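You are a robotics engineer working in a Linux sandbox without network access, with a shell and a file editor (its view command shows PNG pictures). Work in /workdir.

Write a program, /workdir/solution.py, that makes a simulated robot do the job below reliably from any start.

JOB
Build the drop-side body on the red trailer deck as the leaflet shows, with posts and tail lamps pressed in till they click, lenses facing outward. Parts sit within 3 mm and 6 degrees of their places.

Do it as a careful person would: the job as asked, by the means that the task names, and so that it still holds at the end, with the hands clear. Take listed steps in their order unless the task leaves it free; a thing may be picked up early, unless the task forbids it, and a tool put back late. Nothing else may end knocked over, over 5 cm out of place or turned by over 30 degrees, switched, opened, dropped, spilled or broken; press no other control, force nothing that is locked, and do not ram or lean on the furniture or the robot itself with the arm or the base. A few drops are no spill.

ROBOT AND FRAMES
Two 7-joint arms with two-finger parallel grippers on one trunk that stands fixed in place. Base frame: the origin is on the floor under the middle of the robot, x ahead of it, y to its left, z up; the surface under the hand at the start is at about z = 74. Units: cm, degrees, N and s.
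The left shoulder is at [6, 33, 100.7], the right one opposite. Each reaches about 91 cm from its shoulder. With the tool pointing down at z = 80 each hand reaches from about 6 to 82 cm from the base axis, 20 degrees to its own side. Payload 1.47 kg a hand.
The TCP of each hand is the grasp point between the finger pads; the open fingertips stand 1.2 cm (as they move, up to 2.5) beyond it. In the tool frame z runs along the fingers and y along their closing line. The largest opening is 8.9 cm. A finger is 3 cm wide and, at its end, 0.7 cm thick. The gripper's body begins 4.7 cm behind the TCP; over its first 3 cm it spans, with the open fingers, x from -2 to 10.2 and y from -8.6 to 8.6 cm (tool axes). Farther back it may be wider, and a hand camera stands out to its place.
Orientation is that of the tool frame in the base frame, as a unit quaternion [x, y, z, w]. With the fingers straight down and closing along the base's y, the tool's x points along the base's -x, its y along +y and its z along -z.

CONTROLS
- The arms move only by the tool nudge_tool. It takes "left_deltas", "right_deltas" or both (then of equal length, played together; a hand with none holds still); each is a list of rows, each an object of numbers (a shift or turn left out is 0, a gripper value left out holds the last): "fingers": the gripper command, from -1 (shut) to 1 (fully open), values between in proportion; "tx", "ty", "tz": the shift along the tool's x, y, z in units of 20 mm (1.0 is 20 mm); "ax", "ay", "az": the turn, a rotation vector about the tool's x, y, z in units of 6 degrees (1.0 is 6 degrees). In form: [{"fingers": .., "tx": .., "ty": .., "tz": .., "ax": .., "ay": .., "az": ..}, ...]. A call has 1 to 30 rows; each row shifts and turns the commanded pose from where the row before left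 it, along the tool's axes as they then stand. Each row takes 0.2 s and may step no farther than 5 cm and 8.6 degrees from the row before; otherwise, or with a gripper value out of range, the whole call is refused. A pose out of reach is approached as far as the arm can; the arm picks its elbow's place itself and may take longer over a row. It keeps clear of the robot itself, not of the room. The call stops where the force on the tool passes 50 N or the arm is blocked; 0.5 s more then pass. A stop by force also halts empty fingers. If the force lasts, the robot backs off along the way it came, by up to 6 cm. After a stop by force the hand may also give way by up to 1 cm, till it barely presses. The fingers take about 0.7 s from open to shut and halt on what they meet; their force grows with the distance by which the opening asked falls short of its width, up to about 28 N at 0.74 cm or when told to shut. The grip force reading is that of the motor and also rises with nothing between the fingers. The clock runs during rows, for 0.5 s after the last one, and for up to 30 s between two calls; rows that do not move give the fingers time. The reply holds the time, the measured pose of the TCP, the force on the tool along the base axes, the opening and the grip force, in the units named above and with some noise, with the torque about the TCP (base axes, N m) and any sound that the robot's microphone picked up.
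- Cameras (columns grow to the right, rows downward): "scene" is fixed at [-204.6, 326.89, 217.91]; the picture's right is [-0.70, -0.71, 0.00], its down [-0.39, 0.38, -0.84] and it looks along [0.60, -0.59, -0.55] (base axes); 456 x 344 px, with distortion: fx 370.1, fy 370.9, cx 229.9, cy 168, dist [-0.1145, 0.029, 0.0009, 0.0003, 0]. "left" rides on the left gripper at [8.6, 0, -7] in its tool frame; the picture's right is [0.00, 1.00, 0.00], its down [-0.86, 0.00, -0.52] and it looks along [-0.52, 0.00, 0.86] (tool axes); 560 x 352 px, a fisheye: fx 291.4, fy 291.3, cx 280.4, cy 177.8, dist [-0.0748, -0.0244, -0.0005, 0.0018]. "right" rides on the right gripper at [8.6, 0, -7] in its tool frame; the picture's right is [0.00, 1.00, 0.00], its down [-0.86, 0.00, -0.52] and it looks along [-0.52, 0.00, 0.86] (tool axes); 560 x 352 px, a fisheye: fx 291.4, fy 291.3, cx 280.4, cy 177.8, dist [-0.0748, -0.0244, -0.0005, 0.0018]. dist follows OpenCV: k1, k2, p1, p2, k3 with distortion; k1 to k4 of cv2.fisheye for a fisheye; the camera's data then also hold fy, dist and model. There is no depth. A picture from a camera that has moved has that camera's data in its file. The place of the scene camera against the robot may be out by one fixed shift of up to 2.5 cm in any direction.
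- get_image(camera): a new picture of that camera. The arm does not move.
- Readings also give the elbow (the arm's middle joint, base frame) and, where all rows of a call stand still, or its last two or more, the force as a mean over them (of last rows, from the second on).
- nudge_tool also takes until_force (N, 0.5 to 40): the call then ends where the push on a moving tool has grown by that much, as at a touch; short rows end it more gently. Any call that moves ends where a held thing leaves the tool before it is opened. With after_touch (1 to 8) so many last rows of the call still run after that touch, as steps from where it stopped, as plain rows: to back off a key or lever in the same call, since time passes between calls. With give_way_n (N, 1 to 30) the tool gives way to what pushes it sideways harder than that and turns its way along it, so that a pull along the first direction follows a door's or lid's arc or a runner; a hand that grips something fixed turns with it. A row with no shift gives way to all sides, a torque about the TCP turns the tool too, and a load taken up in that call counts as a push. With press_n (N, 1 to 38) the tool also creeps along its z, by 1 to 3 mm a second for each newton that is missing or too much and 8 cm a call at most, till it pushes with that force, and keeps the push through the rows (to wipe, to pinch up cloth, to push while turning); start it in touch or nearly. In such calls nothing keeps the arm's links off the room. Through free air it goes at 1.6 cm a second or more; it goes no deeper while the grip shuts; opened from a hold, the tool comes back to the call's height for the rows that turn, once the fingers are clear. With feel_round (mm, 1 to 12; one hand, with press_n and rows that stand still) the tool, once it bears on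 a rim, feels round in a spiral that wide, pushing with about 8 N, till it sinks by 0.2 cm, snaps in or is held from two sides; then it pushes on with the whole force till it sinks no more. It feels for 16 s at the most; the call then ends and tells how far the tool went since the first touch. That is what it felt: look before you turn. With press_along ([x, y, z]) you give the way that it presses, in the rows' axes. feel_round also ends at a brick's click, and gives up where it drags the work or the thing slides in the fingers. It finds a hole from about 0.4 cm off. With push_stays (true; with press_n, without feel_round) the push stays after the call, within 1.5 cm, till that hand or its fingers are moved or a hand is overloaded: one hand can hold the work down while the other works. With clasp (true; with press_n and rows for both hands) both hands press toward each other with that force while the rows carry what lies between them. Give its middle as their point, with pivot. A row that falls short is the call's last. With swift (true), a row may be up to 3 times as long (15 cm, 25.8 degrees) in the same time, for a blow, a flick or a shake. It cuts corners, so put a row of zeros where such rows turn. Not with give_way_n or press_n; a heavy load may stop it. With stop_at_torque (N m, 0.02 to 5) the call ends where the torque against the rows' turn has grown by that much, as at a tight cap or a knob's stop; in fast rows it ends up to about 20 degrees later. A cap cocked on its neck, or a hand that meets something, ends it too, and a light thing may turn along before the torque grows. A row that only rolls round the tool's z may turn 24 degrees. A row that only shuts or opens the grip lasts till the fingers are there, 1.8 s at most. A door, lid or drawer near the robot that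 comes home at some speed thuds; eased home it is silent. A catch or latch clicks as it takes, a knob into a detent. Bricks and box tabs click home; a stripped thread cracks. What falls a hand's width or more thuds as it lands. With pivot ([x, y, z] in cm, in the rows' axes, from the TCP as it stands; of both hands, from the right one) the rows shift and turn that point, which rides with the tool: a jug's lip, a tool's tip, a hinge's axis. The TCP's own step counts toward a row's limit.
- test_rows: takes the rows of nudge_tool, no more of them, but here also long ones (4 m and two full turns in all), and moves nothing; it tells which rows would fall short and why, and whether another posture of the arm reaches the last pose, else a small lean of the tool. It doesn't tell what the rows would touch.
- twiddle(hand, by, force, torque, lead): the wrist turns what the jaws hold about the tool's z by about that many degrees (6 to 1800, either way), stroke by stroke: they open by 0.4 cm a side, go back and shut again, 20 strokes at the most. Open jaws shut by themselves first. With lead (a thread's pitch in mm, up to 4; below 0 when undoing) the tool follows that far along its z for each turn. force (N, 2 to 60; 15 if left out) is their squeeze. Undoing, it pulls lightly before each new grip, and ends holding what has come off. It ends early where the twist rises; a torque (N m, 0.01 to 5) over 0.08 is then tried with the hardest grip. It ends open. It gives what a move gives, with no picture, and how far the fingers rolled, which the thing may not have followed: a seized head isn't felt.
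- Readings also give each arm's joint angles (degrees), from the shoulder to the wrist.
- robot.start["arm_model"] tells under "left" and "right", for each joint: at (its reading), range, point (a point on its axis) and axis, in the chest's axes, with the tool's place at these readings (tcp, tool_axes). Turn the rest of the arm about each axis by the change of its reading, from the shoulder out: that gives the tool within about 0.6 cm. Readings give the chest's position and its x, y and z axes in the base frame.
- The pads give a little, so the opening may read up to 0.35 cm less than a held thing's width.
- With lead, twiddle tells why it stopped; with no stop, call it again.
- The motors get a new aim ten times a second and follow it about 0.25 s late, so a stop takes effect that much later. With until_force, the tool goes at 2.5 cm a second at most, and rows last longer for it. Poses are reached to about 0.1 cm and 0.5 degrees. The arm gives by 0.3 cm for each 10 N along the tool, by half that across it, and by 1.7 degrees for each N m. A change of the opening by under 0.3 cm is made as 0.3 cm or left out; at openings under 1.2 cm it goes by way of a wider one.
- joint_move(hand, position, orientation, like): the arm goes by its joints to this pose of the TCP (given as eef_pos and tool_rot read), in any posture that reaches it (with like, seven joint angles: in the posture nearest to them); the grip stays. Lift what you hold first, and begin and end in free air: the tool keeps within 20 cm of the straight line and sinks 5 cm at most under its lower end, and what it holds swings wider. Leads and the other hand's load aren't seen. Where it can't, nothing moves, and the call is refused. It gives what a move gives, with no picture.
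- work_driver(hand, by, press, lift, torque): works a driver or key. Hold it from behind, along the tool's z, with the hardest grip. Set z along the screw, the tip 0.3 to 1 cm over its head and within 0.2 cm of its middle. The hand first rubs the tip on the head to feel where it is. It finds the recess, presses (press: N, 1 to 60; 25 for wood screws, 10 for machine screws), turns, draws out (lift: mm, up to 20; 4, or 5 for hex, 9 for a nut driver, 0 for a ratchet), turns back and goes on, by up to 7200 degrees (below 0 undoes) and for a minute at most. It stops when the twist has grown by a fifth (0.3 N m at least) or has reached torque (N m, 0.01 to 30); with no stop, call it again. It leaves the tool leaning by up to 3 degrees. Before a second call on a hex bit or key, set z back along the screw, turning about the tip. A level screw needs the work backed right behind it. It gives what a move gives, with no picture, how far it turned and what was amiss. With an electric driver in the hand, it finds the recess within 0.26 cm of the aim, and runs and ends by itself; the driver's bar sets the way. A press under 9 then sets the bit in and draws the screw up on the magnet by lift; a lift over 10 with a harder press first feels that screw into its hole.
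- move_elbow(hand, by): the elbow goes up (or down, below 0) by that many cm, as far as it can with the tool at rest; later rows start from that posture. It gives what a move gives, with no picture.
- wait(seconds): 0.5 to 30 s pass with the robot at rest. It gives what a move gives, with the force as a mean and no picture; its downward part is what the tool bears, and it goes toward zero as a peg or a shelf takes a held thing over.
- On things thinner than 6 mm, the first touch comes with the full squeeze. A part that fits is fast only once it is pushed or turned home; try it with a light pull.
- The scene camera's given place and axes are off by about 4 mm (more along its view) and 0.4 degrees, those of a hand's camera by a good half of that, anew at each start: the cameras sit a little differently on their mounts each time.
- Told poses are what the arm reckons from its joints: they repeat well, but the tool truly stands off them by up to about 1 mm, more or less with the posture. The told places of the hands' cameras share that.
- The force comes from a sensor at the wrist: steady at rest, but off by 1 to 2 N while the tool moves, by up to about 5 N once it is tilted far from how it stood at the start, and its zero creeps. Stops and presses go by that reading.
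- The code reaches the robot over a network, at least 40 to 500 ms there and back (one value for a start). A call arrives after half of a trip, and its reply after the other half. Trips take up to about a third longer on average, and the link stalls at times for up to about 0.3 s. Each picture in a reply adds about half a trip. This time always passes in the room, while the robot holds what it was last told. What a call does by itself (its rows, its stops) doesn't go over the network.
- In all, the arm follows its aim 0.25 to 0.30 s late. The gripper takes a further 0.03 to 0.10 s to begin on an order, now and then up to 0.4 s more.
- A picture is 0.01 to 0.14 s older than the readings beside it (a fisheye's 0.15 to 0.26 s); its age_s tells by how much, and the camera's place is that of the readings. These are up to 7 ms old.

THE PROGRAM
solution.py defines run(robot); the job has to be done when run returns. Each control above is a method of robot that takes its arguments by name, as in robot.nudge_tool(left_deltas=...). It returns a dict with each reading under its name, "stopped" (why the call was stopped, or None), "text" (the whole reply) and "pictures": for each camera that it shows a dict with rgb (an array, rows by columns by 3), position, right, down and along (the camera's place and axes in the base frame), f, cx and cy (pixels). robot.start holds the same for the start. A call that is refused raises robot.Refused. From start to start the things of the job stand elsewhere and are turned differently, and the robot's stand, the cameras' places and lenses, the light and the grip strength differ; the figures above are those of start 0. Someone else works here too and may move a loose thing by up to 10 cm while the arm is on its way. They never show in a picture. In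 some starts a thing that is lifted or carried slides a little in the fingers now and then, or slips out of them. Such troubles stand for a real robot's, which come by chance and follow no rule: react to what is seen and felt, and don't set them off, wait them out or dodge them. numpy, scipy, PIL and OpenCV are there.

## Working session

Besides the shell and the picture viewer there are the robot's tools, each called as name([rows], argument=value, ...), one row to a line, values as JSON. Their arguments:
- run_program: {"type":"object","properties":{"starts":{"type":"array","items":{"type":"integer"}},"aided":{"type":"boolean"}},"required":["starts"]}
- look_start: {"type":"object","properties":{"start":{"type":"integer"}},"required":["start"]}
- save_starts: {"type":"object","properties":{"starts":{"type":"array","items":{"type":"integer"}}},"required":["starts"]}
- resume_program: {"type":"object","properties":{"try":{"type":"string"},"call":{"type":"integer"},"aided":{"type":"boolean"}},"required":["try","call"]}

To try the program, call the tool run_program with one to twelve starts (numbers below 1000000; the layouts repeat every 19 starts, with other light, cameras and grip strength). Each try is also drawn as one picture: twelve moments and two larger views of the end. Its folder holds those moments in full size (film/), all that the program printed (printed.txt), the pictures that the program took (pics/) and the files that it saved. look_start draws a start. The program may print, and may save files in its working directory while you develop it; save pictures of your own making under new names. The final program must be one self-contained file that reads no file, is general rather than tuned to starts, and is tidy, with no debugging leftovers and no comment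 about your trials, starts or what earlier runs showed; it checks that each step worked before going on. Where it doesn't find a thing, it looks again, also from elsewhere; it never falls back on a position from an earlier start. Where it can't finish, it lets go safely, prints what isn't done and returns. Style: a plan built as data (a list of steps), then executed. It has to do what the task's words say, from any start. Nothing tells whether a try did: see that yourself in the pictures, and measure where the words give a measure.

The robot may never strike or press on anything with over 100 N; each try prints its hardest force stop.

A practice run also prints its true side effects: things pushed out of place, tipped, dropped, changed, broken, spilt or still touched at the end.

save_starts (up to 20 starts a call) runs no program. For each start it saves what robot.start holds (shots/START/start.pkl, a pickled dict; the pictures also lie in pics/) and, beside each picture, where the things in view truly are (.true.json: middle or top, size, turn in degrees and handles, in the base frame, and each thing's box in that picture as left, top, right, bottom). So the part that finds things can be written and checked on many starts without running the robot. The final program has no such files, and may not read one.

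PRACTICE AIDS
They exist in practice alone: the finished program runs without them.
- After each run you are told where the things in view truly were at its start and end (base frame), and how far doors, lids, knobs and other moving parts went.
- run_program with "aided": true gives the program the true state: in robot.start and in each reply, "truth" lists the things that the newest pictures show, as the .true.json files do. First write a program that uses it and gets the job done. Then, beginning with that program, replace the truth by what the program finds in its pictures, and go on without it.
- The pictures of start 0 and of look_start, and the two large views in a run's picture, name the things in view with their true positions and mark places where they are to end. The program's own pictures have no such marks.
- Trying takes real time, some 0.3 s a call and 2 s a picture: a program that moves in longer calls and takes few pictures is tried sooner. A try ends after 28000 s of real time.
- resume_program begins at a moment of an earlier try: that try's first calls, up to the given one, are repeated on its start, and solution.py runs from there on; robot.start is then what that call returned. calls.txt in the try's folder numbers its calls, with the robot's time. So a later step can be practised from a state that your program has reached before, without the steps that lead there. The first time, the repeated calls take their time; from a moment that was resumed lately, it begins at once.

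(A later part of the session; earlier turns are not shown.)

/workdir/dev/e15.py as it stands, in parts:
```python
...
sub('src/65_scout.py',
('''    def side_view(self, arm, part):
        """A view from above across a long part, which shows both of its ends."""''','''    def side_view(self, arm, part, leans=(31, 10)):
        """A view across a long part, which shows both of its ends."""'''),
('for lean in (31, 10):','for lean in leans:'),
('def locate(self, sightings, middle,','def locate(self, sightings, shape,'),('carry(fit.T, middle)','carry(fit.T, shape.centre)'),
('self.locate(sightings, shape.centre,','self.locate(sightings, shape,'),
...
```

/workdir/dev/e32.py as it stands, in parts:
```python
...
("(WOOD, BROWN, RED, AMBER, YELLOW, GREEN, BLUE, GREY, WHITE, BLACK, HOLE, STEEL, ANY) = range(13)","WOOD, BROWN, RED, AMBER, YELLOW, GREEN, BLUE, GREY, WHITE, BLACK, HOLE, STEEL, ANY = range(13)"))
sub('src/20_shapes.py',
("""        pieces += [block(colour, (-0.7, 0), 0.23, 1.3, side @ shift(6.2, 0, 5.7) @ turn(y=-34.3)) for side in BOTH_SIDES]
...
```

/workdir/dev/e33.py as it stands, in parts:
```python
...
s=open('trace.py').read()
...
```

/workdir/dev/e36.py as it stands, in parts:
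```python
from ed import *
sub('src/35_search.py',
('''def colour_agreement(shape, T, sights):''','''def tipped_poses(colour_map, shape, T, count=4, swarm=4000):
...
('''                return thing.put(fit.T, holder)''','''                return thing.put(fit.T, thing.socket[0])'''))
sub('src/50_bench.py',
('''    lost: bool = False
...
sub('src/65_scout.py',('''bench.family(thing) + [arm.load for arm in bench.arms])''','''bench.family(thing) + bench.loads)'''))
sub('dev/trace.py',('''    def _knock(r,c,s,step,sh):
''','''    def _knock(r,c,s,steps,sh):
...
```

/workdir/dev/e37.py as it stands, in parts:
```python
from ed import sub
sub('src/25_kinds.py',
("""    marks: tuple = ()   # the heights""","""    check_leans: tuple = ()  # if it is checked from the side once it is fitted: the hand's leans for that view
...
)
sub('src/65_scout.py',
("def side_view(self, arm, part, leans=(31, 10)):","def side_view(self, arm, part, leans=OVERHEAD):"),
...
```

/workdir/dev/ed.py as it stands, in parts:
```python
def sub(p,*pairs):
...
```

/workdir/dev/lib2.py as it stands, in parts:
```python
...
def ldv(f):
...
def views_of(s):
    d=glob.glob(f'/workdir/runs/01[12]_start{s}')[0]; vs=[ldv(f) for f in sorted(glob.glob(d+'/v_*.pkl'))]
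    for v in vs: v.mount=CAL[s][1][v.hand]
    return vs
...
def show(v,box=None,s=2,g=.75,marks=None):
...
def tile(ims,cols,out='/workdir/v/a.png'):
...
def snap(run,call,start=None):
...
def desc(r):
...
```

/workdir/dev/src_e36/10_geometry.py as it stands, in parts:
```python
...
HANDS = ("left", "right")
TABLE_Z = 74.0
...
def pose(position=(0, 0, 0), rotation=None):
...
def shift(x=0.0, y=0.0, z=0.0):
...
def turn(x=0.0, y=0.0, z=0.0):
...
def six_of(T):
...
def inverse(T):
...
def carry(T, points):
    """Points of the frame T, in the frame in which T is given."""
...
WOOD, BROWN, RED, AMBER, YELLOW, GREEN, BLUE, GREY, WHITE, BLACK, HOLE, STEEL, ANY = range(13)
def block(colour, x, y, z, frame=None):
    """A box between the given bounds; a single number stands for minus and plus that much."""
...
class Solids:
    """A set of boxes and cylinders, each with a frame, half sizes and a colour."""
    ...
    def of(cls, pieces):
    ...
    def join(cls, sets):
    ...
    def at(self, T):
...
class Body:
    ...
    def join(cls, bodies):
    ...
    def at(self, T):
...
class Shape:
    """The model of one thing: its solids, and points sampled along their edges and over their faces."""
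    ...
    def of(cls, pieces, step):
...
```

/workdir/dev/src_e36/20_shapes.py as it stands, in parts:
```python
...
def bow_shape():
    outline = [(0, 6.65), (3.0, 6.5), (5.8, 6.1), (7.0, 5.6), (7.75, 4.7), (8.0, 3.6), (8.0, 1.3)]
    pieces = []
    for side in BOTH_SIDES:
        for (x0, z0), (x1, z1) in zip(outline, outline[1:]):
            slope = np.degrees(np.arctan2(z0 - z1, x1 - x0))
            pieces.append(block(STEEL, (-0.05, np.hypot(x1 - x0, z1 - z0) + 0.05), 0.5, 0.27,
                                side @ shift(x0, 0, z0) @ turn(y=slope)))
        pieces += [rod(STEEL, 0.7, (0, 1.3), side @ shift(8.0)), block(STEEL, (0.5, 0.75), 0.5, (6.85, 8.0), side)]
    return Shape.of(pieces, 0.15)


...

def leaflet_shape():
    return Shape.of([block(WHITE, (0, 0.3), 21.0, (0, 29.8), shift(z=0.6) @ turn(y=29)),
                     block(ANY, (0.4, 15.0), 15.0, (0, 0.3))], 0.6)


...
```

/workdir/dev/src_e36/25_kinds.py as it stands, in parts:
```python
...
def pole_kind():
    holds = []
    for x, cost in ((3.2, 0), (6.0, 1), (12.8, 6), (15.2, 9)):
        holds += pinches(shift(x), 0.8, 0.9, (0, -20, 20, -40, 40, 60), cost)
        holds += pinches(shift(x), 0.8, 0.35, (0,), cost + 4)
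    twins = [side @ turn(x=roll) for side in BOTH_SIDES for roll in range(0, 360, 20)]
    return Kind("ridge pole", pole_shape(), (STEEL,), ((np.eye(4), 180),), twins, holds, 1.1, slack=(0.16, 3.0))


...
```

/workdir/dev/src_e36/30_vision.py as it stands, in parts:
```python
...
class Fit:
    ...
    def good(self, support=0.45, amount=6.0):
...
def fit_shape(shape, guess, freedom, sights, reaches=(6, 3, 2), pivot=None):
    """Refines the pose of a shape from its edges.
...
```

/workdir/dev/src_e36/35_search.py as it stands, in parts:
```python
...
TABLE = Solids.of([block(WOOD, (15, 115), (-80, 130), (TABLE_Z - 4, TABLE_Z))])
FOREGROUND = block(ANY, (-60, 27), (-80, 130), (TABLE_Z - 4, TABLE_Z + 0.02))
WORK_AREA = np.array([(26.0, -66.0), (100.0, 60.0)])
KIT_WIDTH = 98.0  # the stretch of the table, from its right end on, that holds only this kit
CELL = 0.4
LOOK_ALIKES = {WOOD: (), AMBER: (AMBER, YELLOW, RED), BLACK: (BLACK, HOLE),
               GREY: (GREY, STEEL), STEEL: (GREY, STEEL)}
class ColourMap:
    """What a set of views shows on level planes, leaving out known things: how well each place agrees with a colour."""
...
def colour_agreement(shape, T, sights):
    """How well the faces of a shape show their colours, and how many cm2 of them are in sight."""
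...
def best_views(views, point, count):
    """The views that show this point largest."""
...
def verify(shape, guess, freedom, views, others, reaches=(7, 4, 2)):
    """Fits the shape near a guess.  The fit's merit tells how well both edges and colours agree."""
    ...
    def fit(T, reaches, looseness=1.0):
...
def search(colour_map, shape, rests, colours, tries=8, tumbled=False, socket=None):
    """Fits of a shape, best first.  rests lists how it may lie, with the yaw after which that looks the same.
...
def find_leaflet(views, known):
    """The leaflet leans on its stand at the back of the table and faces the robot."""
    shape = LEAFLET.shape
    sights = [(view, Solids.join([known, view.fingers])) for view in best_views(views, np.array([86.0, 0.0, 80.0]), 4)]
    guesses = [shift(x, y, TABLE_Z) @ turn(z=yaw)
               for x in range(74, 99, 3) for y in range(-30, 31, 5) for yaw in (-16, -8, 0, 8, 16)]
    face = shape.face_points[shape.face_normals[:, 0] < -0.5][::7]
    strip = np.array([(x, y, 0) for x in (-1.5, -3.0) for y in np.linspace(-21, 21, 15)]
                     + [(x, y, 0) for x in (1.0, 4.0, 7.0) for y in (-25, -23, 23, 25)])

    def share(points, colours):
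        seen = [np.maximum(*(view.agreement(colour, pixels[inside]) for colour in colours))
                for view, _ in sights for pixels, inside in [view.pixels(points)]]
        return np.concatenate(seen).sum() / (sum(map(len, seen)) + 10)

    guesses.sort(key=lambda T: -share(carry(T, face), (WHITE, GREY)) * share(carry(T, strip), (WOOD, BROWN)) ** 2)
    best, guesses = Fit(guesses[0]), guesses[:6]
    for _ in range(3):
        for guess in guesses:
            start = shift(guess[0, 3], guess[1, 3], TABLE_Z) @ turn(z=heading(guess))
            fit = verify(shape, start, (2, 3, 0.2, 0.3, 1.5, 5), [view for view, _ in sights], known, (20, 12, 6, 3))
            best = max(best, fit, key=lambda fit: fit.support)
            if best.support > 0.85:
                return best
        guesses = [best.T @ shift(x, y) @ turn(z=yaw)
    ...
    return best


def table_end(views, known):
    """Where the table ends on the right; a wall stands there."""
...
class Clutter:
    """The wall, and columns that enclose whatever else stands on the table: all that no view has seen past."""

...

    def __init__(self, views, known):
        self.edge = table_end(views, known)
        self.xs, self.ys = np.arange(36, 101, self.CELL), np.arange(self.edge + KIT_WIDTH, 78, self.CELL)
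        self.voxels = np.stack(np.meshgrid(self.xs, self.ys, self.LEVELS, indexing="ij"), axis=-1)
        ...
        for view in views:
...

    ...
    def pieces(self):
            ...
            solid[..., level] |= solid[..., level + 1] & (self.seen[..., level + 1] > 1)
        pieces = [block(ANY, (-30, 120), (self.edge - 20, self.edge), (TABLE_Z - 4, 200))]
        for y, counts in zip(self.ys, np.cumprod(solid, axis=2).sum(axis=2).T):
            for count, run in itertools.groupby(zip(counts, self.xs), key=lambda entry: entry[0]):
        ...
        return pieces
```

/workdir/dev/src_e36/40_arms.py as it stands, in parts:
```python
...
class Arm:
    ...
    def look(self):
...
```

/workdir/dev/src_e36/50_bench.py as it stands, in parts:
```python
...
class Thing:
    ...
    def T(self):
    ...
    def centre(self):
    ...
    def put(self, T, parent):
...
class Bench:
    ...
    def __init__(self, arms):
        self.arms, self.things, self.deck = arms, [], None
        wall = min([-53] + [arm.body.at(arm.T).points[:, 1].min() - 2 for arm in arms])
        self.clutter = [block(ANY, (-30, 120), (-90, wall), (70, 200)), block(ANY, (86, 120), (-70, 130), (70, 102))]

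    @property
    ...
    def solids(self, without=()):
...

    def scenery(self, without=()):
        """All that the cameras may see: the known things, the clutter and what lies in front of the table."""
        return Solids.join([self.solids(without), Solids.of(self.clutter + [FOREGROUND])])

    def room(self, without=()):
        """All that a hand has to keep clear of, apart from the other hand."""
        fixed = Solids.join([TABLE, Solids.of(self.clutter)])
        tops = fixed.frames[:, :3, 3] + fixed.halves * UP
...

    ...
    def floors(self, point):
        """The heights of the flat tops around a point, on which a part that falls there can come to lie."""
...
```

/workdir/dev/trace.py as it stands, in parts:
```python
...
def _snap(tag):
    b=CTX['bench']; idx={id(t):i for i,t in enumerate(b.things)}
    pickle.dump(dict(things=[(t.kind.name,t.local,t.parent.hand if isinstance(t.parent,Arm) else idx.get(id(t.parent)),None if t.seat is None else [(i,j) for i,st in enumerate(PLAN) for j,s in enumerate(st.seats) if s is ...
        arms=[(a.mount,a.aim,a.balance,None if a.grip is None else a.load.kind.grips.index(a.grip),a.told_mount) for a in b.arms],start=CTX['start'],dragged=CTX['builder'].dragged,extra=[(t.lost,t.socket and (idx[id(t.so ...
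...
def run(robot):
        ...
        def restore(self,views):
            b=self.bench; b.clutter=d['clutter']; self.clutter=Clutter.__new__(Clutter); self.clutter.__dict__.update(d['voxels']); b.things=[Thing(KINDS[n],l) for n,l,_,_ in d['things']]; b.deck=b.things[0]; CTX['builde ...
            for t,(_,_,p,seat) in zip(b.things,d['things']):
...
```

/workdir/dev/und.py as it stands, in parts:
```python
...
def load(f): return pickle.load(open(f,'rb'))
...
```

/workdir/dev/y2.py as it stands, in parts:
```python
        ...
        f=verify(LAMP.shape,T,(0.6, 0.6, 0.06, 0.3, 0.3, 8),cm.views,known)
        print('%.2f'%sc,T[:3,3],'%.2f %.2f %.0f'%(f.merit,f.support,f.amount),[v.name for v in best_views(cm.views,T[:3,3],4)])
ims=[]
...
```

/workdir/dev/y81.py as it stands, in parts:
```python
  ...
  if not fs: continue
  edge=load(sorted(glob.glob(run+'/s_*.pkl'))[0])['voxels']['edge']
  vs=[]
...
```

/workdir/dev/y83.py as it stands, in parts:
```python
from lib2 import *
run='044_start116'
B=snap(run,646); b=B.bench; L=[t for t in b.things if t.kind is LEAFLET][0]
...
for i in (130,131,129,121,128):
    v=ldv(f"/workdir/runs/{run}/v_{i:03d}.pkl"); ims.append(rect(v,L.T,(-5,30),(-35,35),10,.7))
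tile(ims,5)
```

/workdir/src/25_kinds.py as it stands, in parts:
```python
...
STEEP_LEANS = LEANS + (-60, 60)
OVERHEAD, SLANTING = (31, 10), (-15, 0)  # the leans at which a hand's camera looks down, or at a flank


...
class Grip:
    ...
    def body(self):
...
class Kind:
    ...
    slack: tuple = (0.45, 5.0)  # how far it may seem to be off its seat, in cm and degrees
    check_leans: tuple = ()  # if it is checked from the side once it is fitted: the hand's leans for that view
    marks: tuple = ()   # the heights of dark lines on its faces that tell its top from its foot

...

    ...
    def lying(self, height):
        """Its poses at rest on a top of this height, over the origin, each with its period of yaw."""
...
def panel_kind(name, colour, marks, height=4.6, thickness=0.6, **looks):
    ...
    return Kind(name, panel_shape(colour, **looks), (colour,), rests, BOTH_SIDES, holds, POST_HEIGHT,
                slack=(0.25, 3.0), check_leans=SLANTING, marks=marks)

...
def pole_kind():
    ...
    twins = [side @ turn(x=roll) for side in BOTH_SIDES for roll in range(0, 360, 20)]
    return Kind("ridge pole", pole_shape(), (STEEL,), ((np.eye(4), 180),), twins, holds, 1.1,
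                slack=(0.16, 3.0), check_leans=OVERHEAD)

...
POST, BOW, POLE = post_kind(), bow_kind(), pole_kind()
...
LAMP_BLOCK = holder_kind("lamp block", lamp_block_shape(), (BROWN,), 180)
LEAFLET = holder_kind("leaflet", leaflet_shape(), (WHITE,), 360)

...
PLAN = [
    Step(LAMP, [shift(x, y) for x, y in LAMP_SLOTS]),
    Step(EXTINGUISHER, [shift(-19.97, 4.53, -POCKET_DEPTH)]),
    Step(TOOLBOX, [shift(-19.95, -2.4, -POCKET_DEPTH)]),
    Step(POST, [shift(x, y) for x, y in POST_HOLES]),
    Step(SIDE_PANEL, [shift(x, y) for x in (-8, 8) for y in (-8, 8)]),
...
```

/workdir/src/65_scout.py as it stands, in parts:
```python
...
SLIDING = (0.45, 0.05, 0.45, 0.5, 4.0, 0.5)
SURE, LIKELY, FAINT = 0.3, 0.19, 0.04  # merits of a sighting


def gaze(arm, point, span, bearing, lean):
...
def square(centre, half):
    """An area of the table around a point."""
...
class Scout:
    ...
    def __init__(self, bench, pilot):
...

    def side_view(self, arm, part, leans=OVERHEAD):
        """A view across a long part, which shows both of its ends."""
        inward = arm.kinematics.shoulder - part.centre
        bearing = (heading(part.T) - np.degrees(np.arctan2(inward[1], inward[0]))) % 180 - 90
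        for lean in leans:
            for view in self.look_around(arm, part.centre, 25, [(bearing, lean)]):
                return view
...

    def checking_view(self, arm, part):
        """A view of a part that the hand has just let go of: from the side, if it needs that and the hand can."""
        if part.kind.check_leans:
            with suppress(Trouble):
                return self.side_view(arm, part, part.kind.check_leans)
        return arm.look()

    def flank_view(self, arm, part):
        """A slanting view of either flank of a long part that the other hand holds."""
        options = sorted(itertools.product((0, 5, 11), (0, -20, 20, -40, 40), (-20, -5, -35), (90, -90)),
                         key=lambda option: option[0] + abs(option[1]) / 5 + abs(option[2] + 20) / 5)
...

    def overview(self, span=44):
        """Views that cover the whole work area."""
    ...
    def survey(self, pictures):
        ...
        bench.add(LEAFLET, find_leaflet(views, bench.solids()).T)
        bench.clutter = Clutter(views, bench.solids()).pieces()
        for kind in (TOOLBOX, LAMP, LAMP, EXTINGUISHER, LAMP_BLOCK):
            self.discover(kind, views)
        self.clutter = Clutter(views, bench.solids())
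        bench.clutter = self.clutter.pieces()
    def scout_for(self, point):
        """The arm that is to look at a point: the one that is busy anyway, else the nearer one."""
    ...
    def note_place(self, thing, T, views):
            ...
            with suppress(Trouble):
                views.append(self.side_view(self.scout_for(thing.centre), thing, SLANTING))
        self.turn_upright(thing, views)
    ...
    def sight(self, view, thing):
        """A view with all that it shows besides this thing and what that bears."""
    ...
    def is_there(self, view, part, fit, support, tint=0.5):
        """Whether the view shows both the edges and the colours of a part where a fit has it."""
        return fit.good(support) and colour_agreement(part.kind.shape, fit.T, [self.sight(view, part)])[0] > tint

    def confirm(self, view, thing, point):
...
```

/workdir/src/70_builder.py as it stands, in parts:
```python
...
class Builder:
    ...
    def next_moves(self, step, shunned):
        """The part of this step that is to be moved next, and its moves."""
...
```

View /workdir/v/a.png

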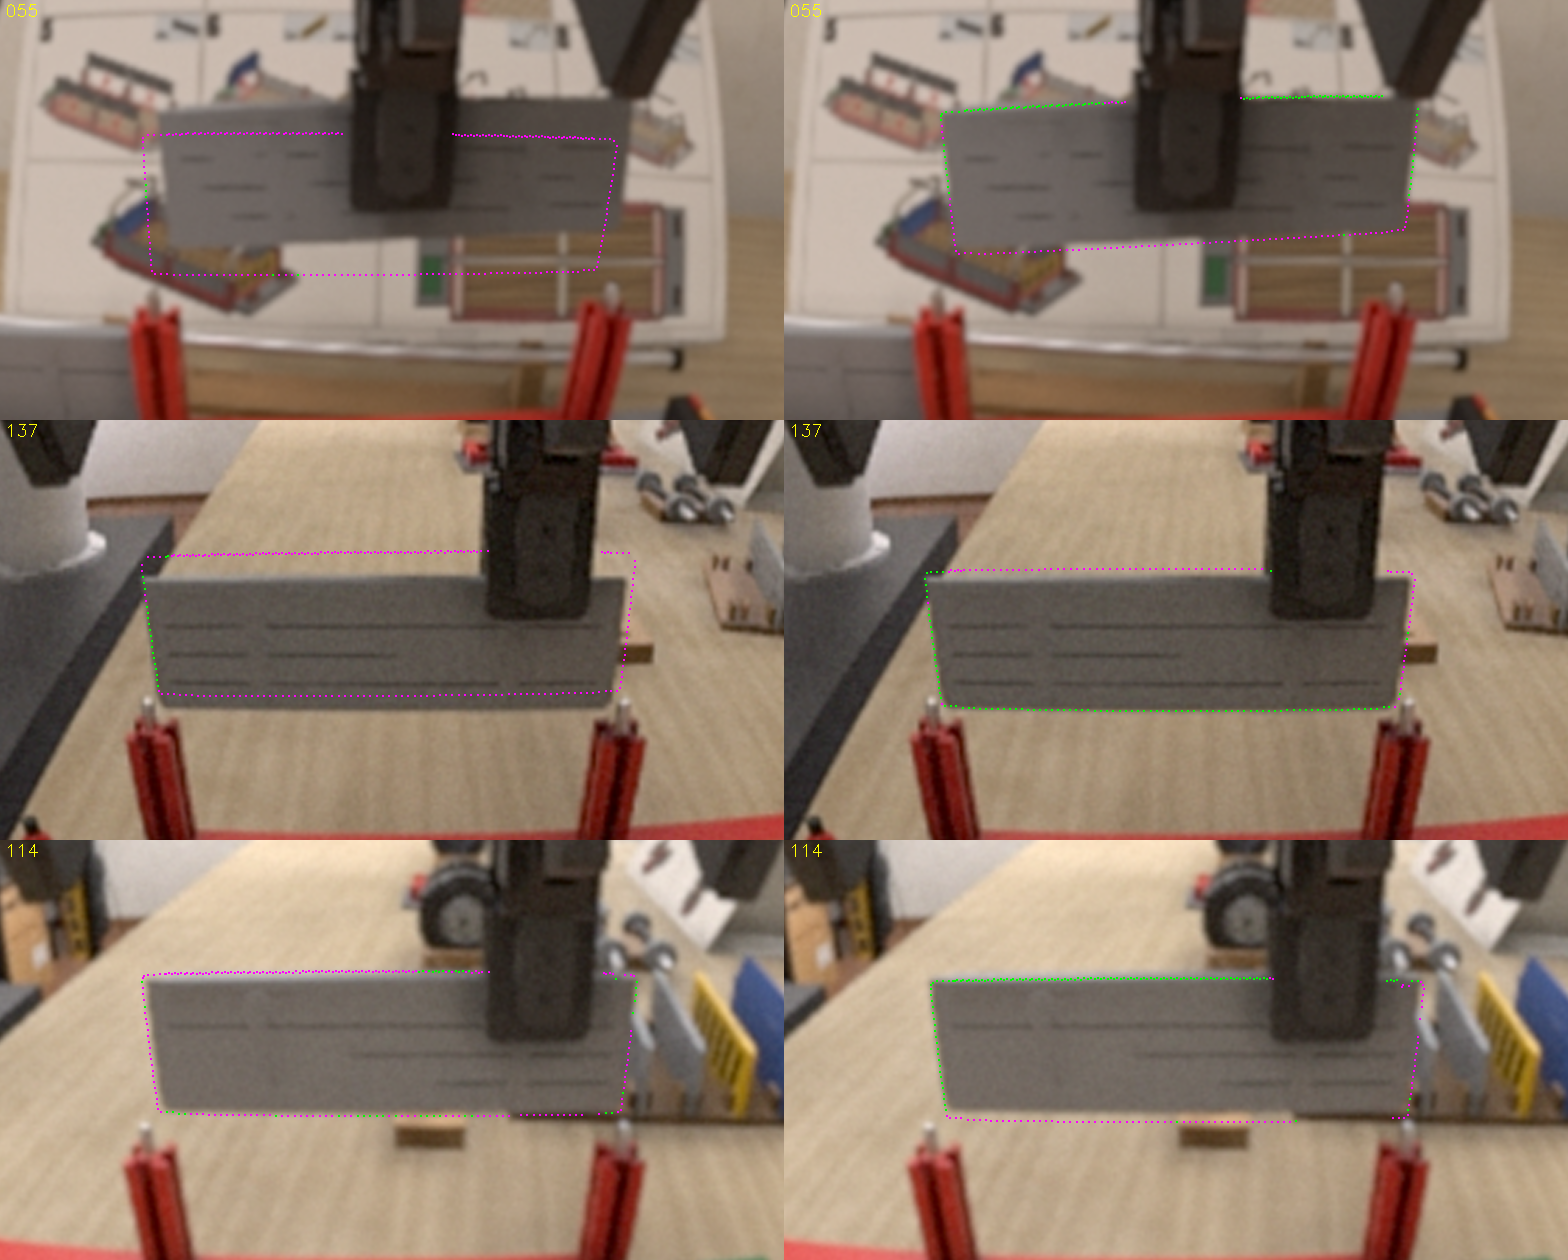

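```bash
cd /workdir/dev && cat ed.py && cat > e38.py <<'E'
from ed import sub
sub('src/20_shapes.py',("block(ANY, (0.4, 15.0), 15.0, (0, 0.3))","block(ANY, (0.4, 20.5), 21.0, (0, 0.3))"))
sub('src/25_kinds.py',
 ("OVERHEAD, SLANTING = (31, 10), (-15, 0)  # the leans at which a hand's camera looks down, or at a flank\n",""),
 ("    check_leans: tuple = ()  # if it is checked from the side once it is fitted: the hand's leans for that view\n","    is_panel: bool = False\n"),
 ("check_leans=SLANTING, marks=marks","is_panel=True, marks=marks"),
 ("twins, holds, 1.1,\n                slack=(0.16, 3.0), check_leans=OVERHEAD)","twins, holds, 1.1, slack=(0.16, 3.0))"))
sub('src/35_search.py',
 ('"""The wall, and columns that enclose whatever else stands on the table: all that no view has seen past."""','"""Columns that enclose whatever else stands on the table: all that no view has seen past."""'),
 ('''    def __init__(self, views, known):
        self.edge = table_end(views, known)
        self.xs, self.ys = np.arange(36, 101, self.CELL), np.arange(self.edge + KIT_WIDTH, 78, self.CELL)''',
  '''    def __init__(self, views, known, right_end):
        self.xs, self.ys = np.arange(36, 101, self.CELL), np.arange(right_end + KIT_WIDTH, 78, self.CELL)'''),
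 ("        pieces = [block(ANY, (-30, 120), (self.edge - 20, self.edge), (TABLE_Z - 4, 200))]\n","        pieces = []\n"),
 ("CELL = 0.4\n","WALL_GAP = 2.0  # the widest that the gap between that end and the wall gets\nCELL = 0.4\n"))
sub('src/50_bench.py',
 ('''        wall = min([-53] + [arm.body.at(arm.T).points[:, 1].min() - 2 for arm in arms])
        self.clutter = [block(ANY, (-30, 120), (-90, wall), (70, 200)), block(ANY, (86, 120), (-70, 130), (70, 102))]
''','''        self.right_end = min([-53] + [arm.body.at(arm.T).points[:, 1].min() - 2 for arm in arms])
        self.clutter = [block(ANY, (86, 120), (-70, 130), (70, 102))]
'''),
 ('''    def scenery(self, without=()):
        """All that the cameras may see: the known things, the clutter and what lies in front of the table."""
        return Solids.join([self.solids(without), Solids.of(self.clutter + [FOREGROUND])])
''','''    def wall(self, gap=0.0, top=200.0):
        return block(ANY, (-30, 120), (-100, self.right_end - gap), (TABLE_Z - 4, top))

    def scenery(self, without=()):
        """All that the cameras may see: the known things, the clutter and what lies around the table."""
        around = [FOREGROUND, self.wall(WALL_GAP), self.wall(top=TABLE_Z + 0.02)]
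        return Solids.join([self.solids(without), Solids.of(self.clutter + around)])
'''),
 ("fixed = Solids.join([TABLE, Solids.of(self.clutter)])","fixed = Solids.join([TABLE, Solids.of(self.clutter + [self.wall()])])"))
sub('src/65_scout.py',
 ("# merits of a sighting\n","# merits of a sighting\nSHADED = 0.15  # how poorly a panel's flank may agree with its colour: in the shade it takes on the table's tint\n"),
 ('''    def side_view(self, arm, part, leans=OVERHEAD):
        """A view across a long part, which shows both of its ends."""''','''    def side_view(self, arm, part):
        """A view down on a long part and across it, which shows both of its ends."""'''),
 ("        for lean in leans:\n            for view in self.look_around","        for lean in (31, 10):\n            for view in self.look_around"),
 ('''    def checking_view(self, arm, part):
        """A view of a part that the hand has just let go of: from the side, if it needs that and the hand can."""
        if part.kind.check_leans:
            with suppress(Trouble):
                return self.side_view(arm, part, part.kind.check_leans)
        return arm.look()

''',''),
 ('"""A slanting view of either flank of a long part that the other hand holds."""','"""A slanting view of either flank of a long part."""'),
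 ('''    def overview(self''','''    def checking_view(self, arm, part):
        """A view of a part that the hand has just let go of.  The pole's ends and a panel's foot show from the side."""
        with suppress(Trouble):
            if part.kind is POLE:
                return self.side_view(arm, part)
            if part.kind.is_panel:
                return self.flank_view(arm, part)
        return arm.look()

    def overview(self'''),
 ("        bench.clutter = Clutter(views, bench.solids()).pieces()\n","        bench.right_end = table_end(views, bench.solids())\n        bench.clutter = Clutter(views, bench.solids(), bench.right_end).pieces()\n"),
 ("self.clutter = Clutter(views, bench.solids())","self.clutter = Clutter(views, bench.solids(), bench.right_end)"),
 ("self.side_view(self.scout_for(thing.centre), thing, SLANTING)","self.flank_view(self.scout_for(thing.centre), thing)"),
 ('''        return fit.good(support) and colour_agreement(part.kind.shape, fit.T, [self.sight(view, part)])[0] > tint
''','''        tint = SHADED if part.kind.is_panel else tint
        return fit.good(support) and colour_agreement(part.kind.shape, fit.T, [self.sight(view, part)])[0] > tint
'''))
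E
cd /workdir && PYTHONPATH=dev python dev/e38.py && grep -n "def of" -A12 src/10_geometry.py | head -40; grep -n "def join" -A6 src/10_geometry.py; grep -n "clutter\|\.edge\b" src/*.py | grep -v "^src/50"
```

```text
def sub(p,*pairs):
    p='/workdir/'+p; s=open(p).read()
    for a,b in pairs:
        assert a in s,a
        s=s.replace(a,b)
    open(p,'w').write(s)
def between_marks(p,a,b,new):
    p='/workdir/'+p; s=open(p).read(); i=s.index(a); j=s.index(b,i) if b else len(s)
    open(p,'w').write(s[:i]+new+s[j:])
128:    def of(cls, pieces):
129-        return cls(*(np.array(column) for column in zip(*pieces)))
130-
131-    @classmethod
132-    def join(cls, sets):
133-        columns = ("frames", "halves", "colours", "rounds")
134-        return cls(*(np.concatenate([getattr(s, c) for s in sets]) for c in columns))
135-
136-    def at(self, T):
137-        return Solids(T @ self.frames, self.halves, self.colours, self.rounds)
138-
139-    def subset(self, which):
140-        return Solids(self.frames[which], self.halves[which], self.colours[which], self.rounds[which])
--
276:    def of(cls, pieces, step):
277-        solids, edges, faces = Solids.of(pieces), [], []
278-        for frame, half, colour, is_round in pieces:
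279-            edge, face = (carry_samples(frame, rows) for rows in (sample_rod if is_round else sample_box)(half, step))
280-            edges.append(np.c_[edge, np.full(len(edge), step)])
281-            faces.append(np.c_[face, np.full(len(face), colour)])
282-        edges, faces = np.vstack(edges), np.vstack(faces)
283-        return cls(solids, edges[(solids.gaps(edges[:, :3]).min(axis=0) > -0.01) | (edges[:, 6] > 0)],
284-                   faces[solids.gaps(faces[:, :3] + 0.004 * faces[:, 3:6]).min(axis=0) > 0])
285-
286-    @classmethod
287-    def group(cls, members):
288-        """One shape of several, each given with its pose."""
--
293:    def offset(self, A, B):
294-        """How far any point of the shape lies apart at two poses."""
295-        return np.linalg.norm(carry(A - B, self.face_points), axis=1).max()
296-
297-    @cached_property
298-    def body(self):
299-        cells = np.unique(np.floor(self.edge_points / 0.45), axis=0, return_index=True)[1]
300-        return Body(self.solids, self.edge_points[cells])
132:    def join(cls, sets):
133-        columns = ("frames", "halves", "colours", "rounds")
134-        return cls(*(np.concatenate([getattr(s, c) for s in sets]) for c in columns))
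135-
136-    def at(self, T):
137-        return Solids(T @ self.frames, self.halves, self.colours, self.rounds)
138-
--
211:    def join(cls, bodies):
212-        return cls(Solids.join([body.solids for body in bodies]), np.vstack([body.points for body in bodies]))
213-
214-    def at(self, T):
215-        return Body(self.solids.at(T), carry(T, self.points))
216-
217-    def touches(self, other, margin=0.0):
src/65_scout.py:37:        self.bench, self.pilot, self.clutter = bench, pilot, None
src/65_scout.py:160:        bench.clutter = Clutter(views, bench.solids(), bench.right_end).pieces()
src/65_scout.py:163:        self.clutter = Clutter(views, bench.solids(), bench.right_end)
src/65_scout.py:164:        bench.clutter = self.clutter.pieces()
src/65_scout.py:205:            self.clutter.carve(view, self.bench.solids())
src/65_scout.py:206:        self.bench.clutter = self.clutter.pieces()
```

```bash
cd /workdir && PYTHONPATH=dev python - <<'E'
from ed import sub
sub('dev/trace.py',("clutter=b.clutter,","clutter=b.clutter,right_end=b.right_end,"),
 ("b=self.bench; b.clutter=d['clutter'];","b=self.bench; b.clutter=d['clutter'][0 if 'right_end' in d else 1:]; b.right_end=d.get('right_end') or d['voxels']['edge'];"))
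sub('dev/lib2.py',("b.clutter=d['clutter'];","b.clutter=d['clutter'][0 if 'right_end' in d else 1:]; b.right_end=d.get('right_end') or d['voxels']['edge'];"))
E
cd dev; cat > y79.py <<'E'
from lib2 import *
run='044_start116'
B=snap(run,586); b=B.bench; part=[t for t in b.things if t.lost][0]; shape=part.kind.shape
known=b.scenery(without=[part]); centre=np.r_[part.centre[:2],76]
rests=[r for h in b.floors(centre) for r in part.kind.lying(h)]
for ids,area in (((119,120,121,128,129,130,131),WORK_AREA),((119,120,121),square(centre,16+shape.radius)),((119,121,122,123),square(centre,16+shape.radius))):
    vs=[ldv(f"/workdir/runs/{run}/v_{i:03d}.pkl") for i in ids]
    cm=ColourMap(vs,known,area); so=part.socket[0].T@part.socket[1]
    fits=search(cm,shape,rests,part.kind.colours,tumbled=True,socket=so); print([('%.2f %.2f %.0f'%(f.merit,f.support,f.amount),carry(f.T,shape.centre),f.T[2,:3]) for f in fits[:5]])
part.put(fits[0].T,None); step=[s for s in PLAN if s.kind is part.kind][0]
ms=B.next_moves(step,[])[1]; print(desc(ms),[ (m.act,(m.place@m.grip.tool)[:3,3]) for m in ms])
E
OMP_NUM_THREADS=1 python y79.py &
cat > y86.py <<'E'
from lib2 import *
for run in sorted(glob.glob('/workdir/runs/04[0234]_*'))[:25]:
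    vs=[ldv(f) for f in sorted(glob.glob(run+'/v_*.pkl'))[:12]]
    d=load(sorted(glob.glob(run+'/s_*.pkl'))[0]); B=snap(run.split('/')[-1],int(sorted(glob.glob(run+'/s_*.pkl'))[0][-8:-4])); b=B.bench
    for v in vs: v.mount=b.arms[HANDS.index(v.hand)].mount
    L=[t for t in b.things if t.kind is LEAFLET][0]
    f=find_leaflet(vs,b.solids(without=[t for t in b.things[b.things.index(L):]]))
    print(run[-12:],'%.2f'%f.support,six_of(inverse(L.T)@f.T),flush=True)
E
OMP_NUM_THREADS=1 python y86.py; wait
```

```text
/040_start87 1.00 [ 0.1  -0.02 -0.08 -0.13 -0.53 -0.09]
/040_start95 0.99 [ 0.31  0.13 -0.41  0.2  -1.05  0.12]
/040_start96 1.00 [-0.03 -0.05  0.01  0.   -0.09  0.01]
/040_start97 0.94 [ 0.02  0.   -0.07 -0.01 -0.31 -0.  ]
/040_start98 0.96 [ 0.01  0.02 -0.03  0.05 -0.12  0.03]
/040_start99 0.99 [ 0.11 -0.1  -0.34  0.02 -0.07 -0.15]
042_start100 1.00 [ 0.01  0.   -0.04 -0.01 -0.22 -0.01]
042_start101 0.59 [ 0.14  4.47 -0.07 -0.08 -0.55 -0.01]
042_start102 0.98 [ 0.06  1.   -0.19 -0.26  1.01 -0.22]
042_start103 0.93 [-0.03  0.08  0.17 -0.02  1.27  0.04]
042_start104 0.00 [ 1.02 -1.92  0.07 -0.   -0.82  0.84]
042_start105 1.00 [ 0.02 -0.1  -0.01  0.06 -0.1   0.12]
042_start106 1.00 [ 0.03  0.13 -0.06 -0.05 -0.32 -0.02]
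042_start107 0.98 [ 0.01  0.01 -0.03  0.04 -0.05  0.01]
043_start108 0.99 [-0.05 -0.    0.   -0.1   0.15 -0.  ]
043_start109 0.99 [ 0.07 -0.1   0.05  0.01  0.01 -0.25]
043_start110 0.94 [-0.01 -0.01  0.08 -0.04  0.14 -0.02]
043_start111 0.98 [-0.02  0.01  0.07 -0.01  0.3   0.01]
043_start112 1.00 [-0.07 -0.    0.38 -0.19  1.58 -0.02]
043_start113 1.00 [ 0.85 -0.35  0.03  0.01  0.15  3.14]
043_start114 0.99 [-0.07 -0.21 -0.05  0.15 -0.56  0.09]
043_start115 1.00 [ 0.1  -0.12 -0.    0.01 -0.13  0.01]
044_start116 0.96 [ 0.01  0.03 -0.02  0.05 -0.03  0.06]
044_start117 1.00 [-0.02  0.05  0.12  0.02  0.84  0.01]
044_start118 0.99 [-0.04 -0.06  0.05 -0.    0.03  0.05]
[('0.65 0.79 297', array([ 44.61, -46.99,  75.12]), array([ 0.07, -0.99,  0.08])), ('0.51 0.67 309', array([ 44.68, -46.99,  75.59]), array([-0.,  1.,  0.])), ('0.45 0.58 265', array([ 44.47, -47.11,  74.66]), array([0., 1., 0.])), ('0.34 0.49 313', array([ 45.39, -46.53,  78.35]), array([0.29, 0.94, 0.18])), ('0.32 0.46 316', array([ 44.44, -46.83,  75.6 ]), array([0., 1., 0.]))]
[('0.54 0.69 259', array([ 44.68, -47.01,  75.59]), array([-0.,  1.,  0.])), ('0.48 0.61 229', array([ 44.48, -47.13,  74.65]), array([0., 1., 0.])), ('0.35 0.48 262', array([ 44.49, -47.03,  75.6 ]), array([ 0.,  1., -0.])), ('0.21 0.43 265', array([ 44.05, -45.36,  74.65]), array([-0.,  1.,  0.])), ('0.17 0.27 134', array([ 33.17, -50.51,  74.65]), array([ 0.,  1., -0.]))]
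[('0.59 0.71 404', array([ 44.63, -46.98,  75.07]), array([-0.09,  1.  ,  0.01])), ('0.42 0.54 371', array([ 44.5 , -47.06,  74.65]), array([-0.,  1.,  0.])), ('0.42 0.54 438', array([ 44.75, -46.99,  75.59]), array([-0.,  1.,  0.])), ('0.16 0.27 459', array([ 44.33, -46.9 ,  75.6 ]), array([-0.,  1., -0.])), ('0.16 0.34 390', array([ 44.  , -45.34,  74.66]), array([-0.,  1.,  0.]))]
tR5-oR45-tL45-sL0 [('take', array([ 41.28, -41.48,  77.83])), ('offer', array([52.89, -2.14, 98.04])), ('take', array([47.11,  2.14, 97.96])), ('seat', array([33.83,  5.55, 91.98]))]
```

```bash
cd /workdir/dev; cat > y87.py <<'E'
from lib2 import *
new=LEAFLET.shape; old=Shape.of([block(WHITE, (0, 0.3), 21.0, (0, 29.8), shift(z=0.6) @ turn(y=29)),block(ANY, (0.4, 15.0), 15.0, (0, 0.3))], 0.6)
ims=[]
for run in ('/workdir/runs/042_start101','/workdir/runs/042_start104'):
    s0=sorted(glob.glob(run+'/s_*.pkl'))[0]; B=snap(run.split('/')[-1],int(s0[-8:-4])); b=B.bench
    vs=[ldv(f) for f in sorted(glob.glob(run+'/v_*.pkl'))[:20]]; vs=[v for v in vs if not any(n=='leaflet' for n,_,_ in v.things)]
    for v in vs: v.mount=b.arms[HANDS.index(v.hand)].mount
    L=[t for t in b.things if t.kind is LEAFLET][0]; known=b.solids(without=[t for t in b.things[b.things.index(L):]])
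    print(len(vs),[v.name for v in best_views(vs,np.array([86.,0,80]),4)],L.T[:3,3])
    for sh in (old,new):
        LEAFLET.shape=sh; f=find_leaflet(vs,known); print(run[-12:],'%.2f %.0f'%(f.support,f.amount),six_of(inverse(L.T)@f.T),flush=True)
    for v in best_views(vs,np.array([86.,0,80]),4): ims.append(show(v,None,.8,marks=[(carry(L.T,old.body.points),(0,0,255)),(carry(f.T,new.body.points),(255,0,0))]))
tile(ims,4)
E
OMP_NUM_THREADS=1 python y87.py
```

```text
12 ['006', '005', '007', '009'] [ 85.   -10.15  74.07]
042_start101 0.99 65 [ 0.09 -0.04 -0.   -0.   -0.03  0.03]
042_start101 0.59 69 [ 0.14  4.47 -0.07 -0.08 -0.55 -0.01]
12 ['003', '001'] [ 82.01 -28.06  73.95]
042_start104 1.00 88 [-0.    0.    0.01 -0.04  0.01 -0.01]
042_start104 0.00 0 [ 1.02 -1.92  0.07 -0.   -0.82  0.84]
```

View /workdir/v/a.png

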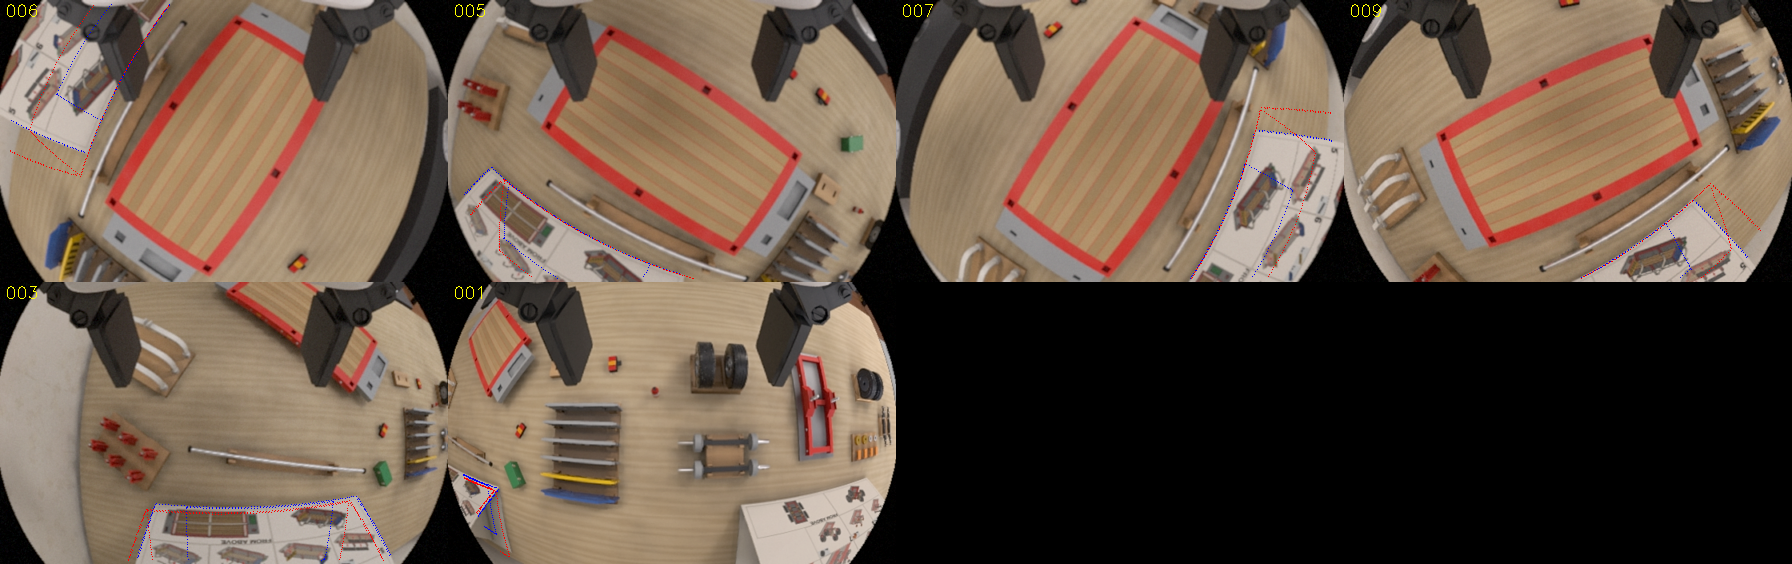

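```bash
cd /workdir && PYTHONPATH=dev python - <<'E'
from ed import sub
sub('src/20_shapes.py',('''def leaflet_shape():
    return Shape.of([block(WHITE, (0, 0.3), 21.0, (0, 29.8), shift(z=0.6) @ turn(y=29)),
                     block(ANY, (0.4, 20.5), 21.0, (0, 0.3))], 0.6)
''','''def leaflet_pieces():
    """The sheet and the foot of its stand."""
    return [block(WHITE, (0, 0.3), 21.0, (0, 29.8), shift(z=0.6) @ turn(y=29)), block(ANY, (0.4, 21), 21.5, (0, 0.3))]
'''))
sub('src/25_kinds.py',('leaflet_shape()','Shape.of(leaflet_pieces(), 0.6)'))
sub('src/35_search.py',('    shape = LEAFLET.shape\n','    shape = Shape.of(leaflet_pieces()[:1], 0.6)\n'),
 ("fit = verify(shape, start, (2, 3, 0.2, 0.3, 1.5, 5), [view for view, _ in sights], known, (20, 12, 6, 3))","fit = fit_shape(shape, start, (2, 3, 0.2, 0.3, 1.5, 5), sights, (20, 12, 6, 3), pose(shape.centre))"))
E
cd dev; cat > y86.py <<'E'
from lib2 import *
runs=sorted(glob.glob('/workdir/runs/04[0234]_*')+glob.glob('/workdir/runs/03[6789]_*'))[int(sys.argv[1])::2]
for run in runs:
    ss=sorted(glob.glob(run+'/s_*.pkl'))
    if not ss or int(ss[0][-8:-4])>120: continue
    B=snap(run.split('/')[-1],int(ss[0][-8:-4])); b=B.bench
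    vs=[ldv(f) for f in sorted(glob.glob(run+'/v_*.pkl'))[:20]]; vs=[v for v in vs if not any(n=='leaflet' for n,_,_ in v.things)]
    if not vs: continue
    for v in vs: v.mount=b.arms[HANDS.index(v.hand)].mount
    L=[t for t in b.things if t.kind is LEAFLET][0]
    f=find_leaflet(vs,b.solids(without=[t for t in b.things[b.things.index(L):]]))
    print(run[-12:],'%.2f %.0f'%(f.support,f.amount),six_of(inverse(L.T)@f.T),flush=True)
E
OMP_NUM_THREADS=1 python y86.py 0 > /tmp/a0 & OMP_NUM_THREADS=1 python y86.py 1 > /tmp/a1; wait; sort /tmp/a0 /tmp/a1
```

```text
/036_start12 0.92 181 [-0.06 -0.03  0.39 -0.16  1.59 -0.11]
/036_start17 0.85 193 [-0.02 -0.02  0.06  0.02 -0.14  0.07]
/037_start71 0.79 227 [-0.19  0.   -0.08  0.04  0.38 -0.17]
/037_start72 0.69 149 [-0.02 -0.21  0.03 -0.26 -0.95  0.05]
/037_start73 0.79 188 [-0.1  -0.08  0.23 -0.17  0.26  0.19]
/037_start74 0.99 195 [-0.01  0.02  0.04  0.11  0.15  0.06]
/037_start75 0.87 135 [ 2.81  0.73  0.07 -0.22  1.36  2.22]
/037_start76 0.85 242 [ 0.29  0.29 -0.33  0.01 -0.25 -0.05]
/037_start77 0.97 218 [ 0.19  0.22 -0.26 -0.2  -0.26  0.01]
/037_start78 0.97 174 [ 0.01  0.02 -0.07  0.04 -0.17  0.03]
/038_start79 0.96 177 [-0.07  0.    0.27 -0.13  1.73 -0.07]
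/038_start80 0.85 247 [ 0.14 -0.19 -0.1   0.    0.27 -0.07]
/038_start81 0.99 173 [-0.02 -0.    0.04 -0.05  0.15  0.02]
/038_start82 0.99 248 [ 0.02  0.01 -0.1   0.18 -0.29  0.03]
/038_start83 0.93 205 [-0.11 -0.01  0.5  -0.25  2.51 -0.  ]
/038_start84 0.98 186 [-0.12  0.14  0.3  -0.07  2.72  0.1 ]
/038_start85 1.00 139 [ 0.01  0.03  0.04 -0.06  0.01 -0.11]
/038_start86 0.99 229 [ 0.14  0.09 -0.13 -0.03 -0.1  -0.04]
/039_start87 1.00 222 [-0.02 -0.02  0.02  0.04  0.37  0.08]
/039_start88 0.97 181 [-0.04 -0.    0.33 -0.15  1.8  -0.19]
/039_start89 0.81 233 [ 0.05 -0.03 -0.   -0.02  0.21 -0.11]
/039_start90 1.00 230 [ 0.22 -0.23 -0.34 -0.06 -0.9   0.11]
/039_start91 0.97 156 [ 0.36 -0.27 -0.03 -0.14  0.87  0.23]
/039_start92 0.92 193 [ 0.02  0.07 -0.03  0.04  0.93 -0.01]
/039_start93 0.87 197 [ 0.03  0.02 -0.19  0.18 -1.06  0.17]
/039_start94 0.92 129 [ 0.08 -0.11  0.04 -0.06  0.35  0.65]
/040_start87 0.99 223 [ 0.06 -0.   -0.05 -0.19 -0.2  -0.09]
/040_start95 0.99 245 [ 0.36  0.18 -0.52  0.37 -1.08  0.2 ]
/040_start96 0.98 210 [ 0.22  0.19 -0.29 -0.09  0.02  0.01]
/040_start97 0.98 173 [ 0.01 -0.03 -0.04 -0.14 -0.06 -0.04]
/040_start98 0.89 181 [ 0.06 -0.02 -0.23  0.08 -1.56  0.01]
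/040_start99 0.98 246 [ 0.09 -0.05 -0.34 -0.13  0.08 -0.23]
042_start100 0.96 116 [ 0.02  0.01 -0.04  0.01 -0.21 -0.03]
042_start101 0.96 249 [ 0.24  0.14 -0.29 -0.2   0.11 -0.13]
042_start102 0.86 200 [-0.02  0.9  -0.26 -0.34  0.41  0.14]
042_start103 0.98 187 [-0.06  0.03  0.3  -0.1   1.71 -0.04]
042_start104 0.88 113 [-0.01 -0.03  0.01  0.16  0.07  0.09]
042_start105 0.94 227 [ 0.41  0.17 -0.58 -0.01 -1.05  0.09]
042_start106 1.00 222 [-0.05  0.06  0.06  0.26  0.15  0.17]
042_start107 0.83 178 [ 0.03 -0.01 -0.3  -0.01 -0.58  0.18]
043_start108 1.00 234 [-0.09 -0.07  0.06  0.05  1.15  0.01]
043_start109 0.94 223 [ 0.2   0.25 -0.26 -0.07 -0.48  0.05]
043_start110 0.96 157 [ 0.01  0.04 -0.12 -0.14  0.54  0.06]
043_start111 0.91 185 [-0.03  0.02 -0.07  0.04  0.37  0.22]
043_start112 0.97 195 [-0.04  0.    0.05  0.    0.63  0.12]
043_start113 0.85 157 [ 2.34 -0.03 -0.11 -0.14  0.6   5.82]
043_start114 0.84 244 [-0.07 -0.16 -0.03  0.17 -0.44  0.08]
043_start115 0.94 206 [ 0.15  0.06 -0.17 -0.01 -0.02 -0.03]
044_start116 0.95 177 [ 0.01  0.   -0.15 -0.05 -0.4   0.06]
044_start117 0.86 180 [-0.01 -0.    0.13 -0.07  0.38 -0.05]
044_start118 0.97 236 [ 0.05 -0.25 -0.16  0.02  0.23  0.02]
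044_start119 0.99 170 [ 0.03  0.02 -0.06 -0.17 -0.17 -0.1 ]
044_start120 0.92 247 [ 0.11  0.05 -0.05 -0.14  0.04 -0.16]
044_start121 0.86 208 [-0.03  0.08  0.06 -0.03  1.87  0.11]
```

```bash
cd /workdir/dev; cat > y87.py <<'E'
from lib2 import *
sh=Shape.of(leaflet_pieces()[:1],.6)
ims=[]
for run in ('/workdir/runs/037_start75','/workdir/runs/043_start113'):
    s0=sorted(glob.glob(run+'/s_*.pkl'))[0]; B=snap(run.split('/')[-1],int(s0[-8:-4])); b=B.bench
    vs=[ldv(f) for f in sorted(glob.glob(run+'/v_*.pkl'))[:20]]; vs=[v for v in vs if not any(n=='leaflet' for n,_,_ in v.things)]
    for v in vs: v.mount=b.arms[HANDS.index(v.hand)].mount
    L=[t for t in b.things if t.kind is LEAFLET][0]; known=b.solids(without=[t for t in b.things[b.things.index(L):]])
    f=find_leaflet(vs,known)
    for v in best_views(vs,np.array([86.,0,80]),4): ims.append(show(v,None,1,marks=[(carry(L.T,sh.body.points),(0,0,255)),(carry(f.T,sh.body.points),(255,0,0))]))
tile(ims,3)
E
OMP_NUM_THREADS=1 python y87.py
```

```text
(no output)
```

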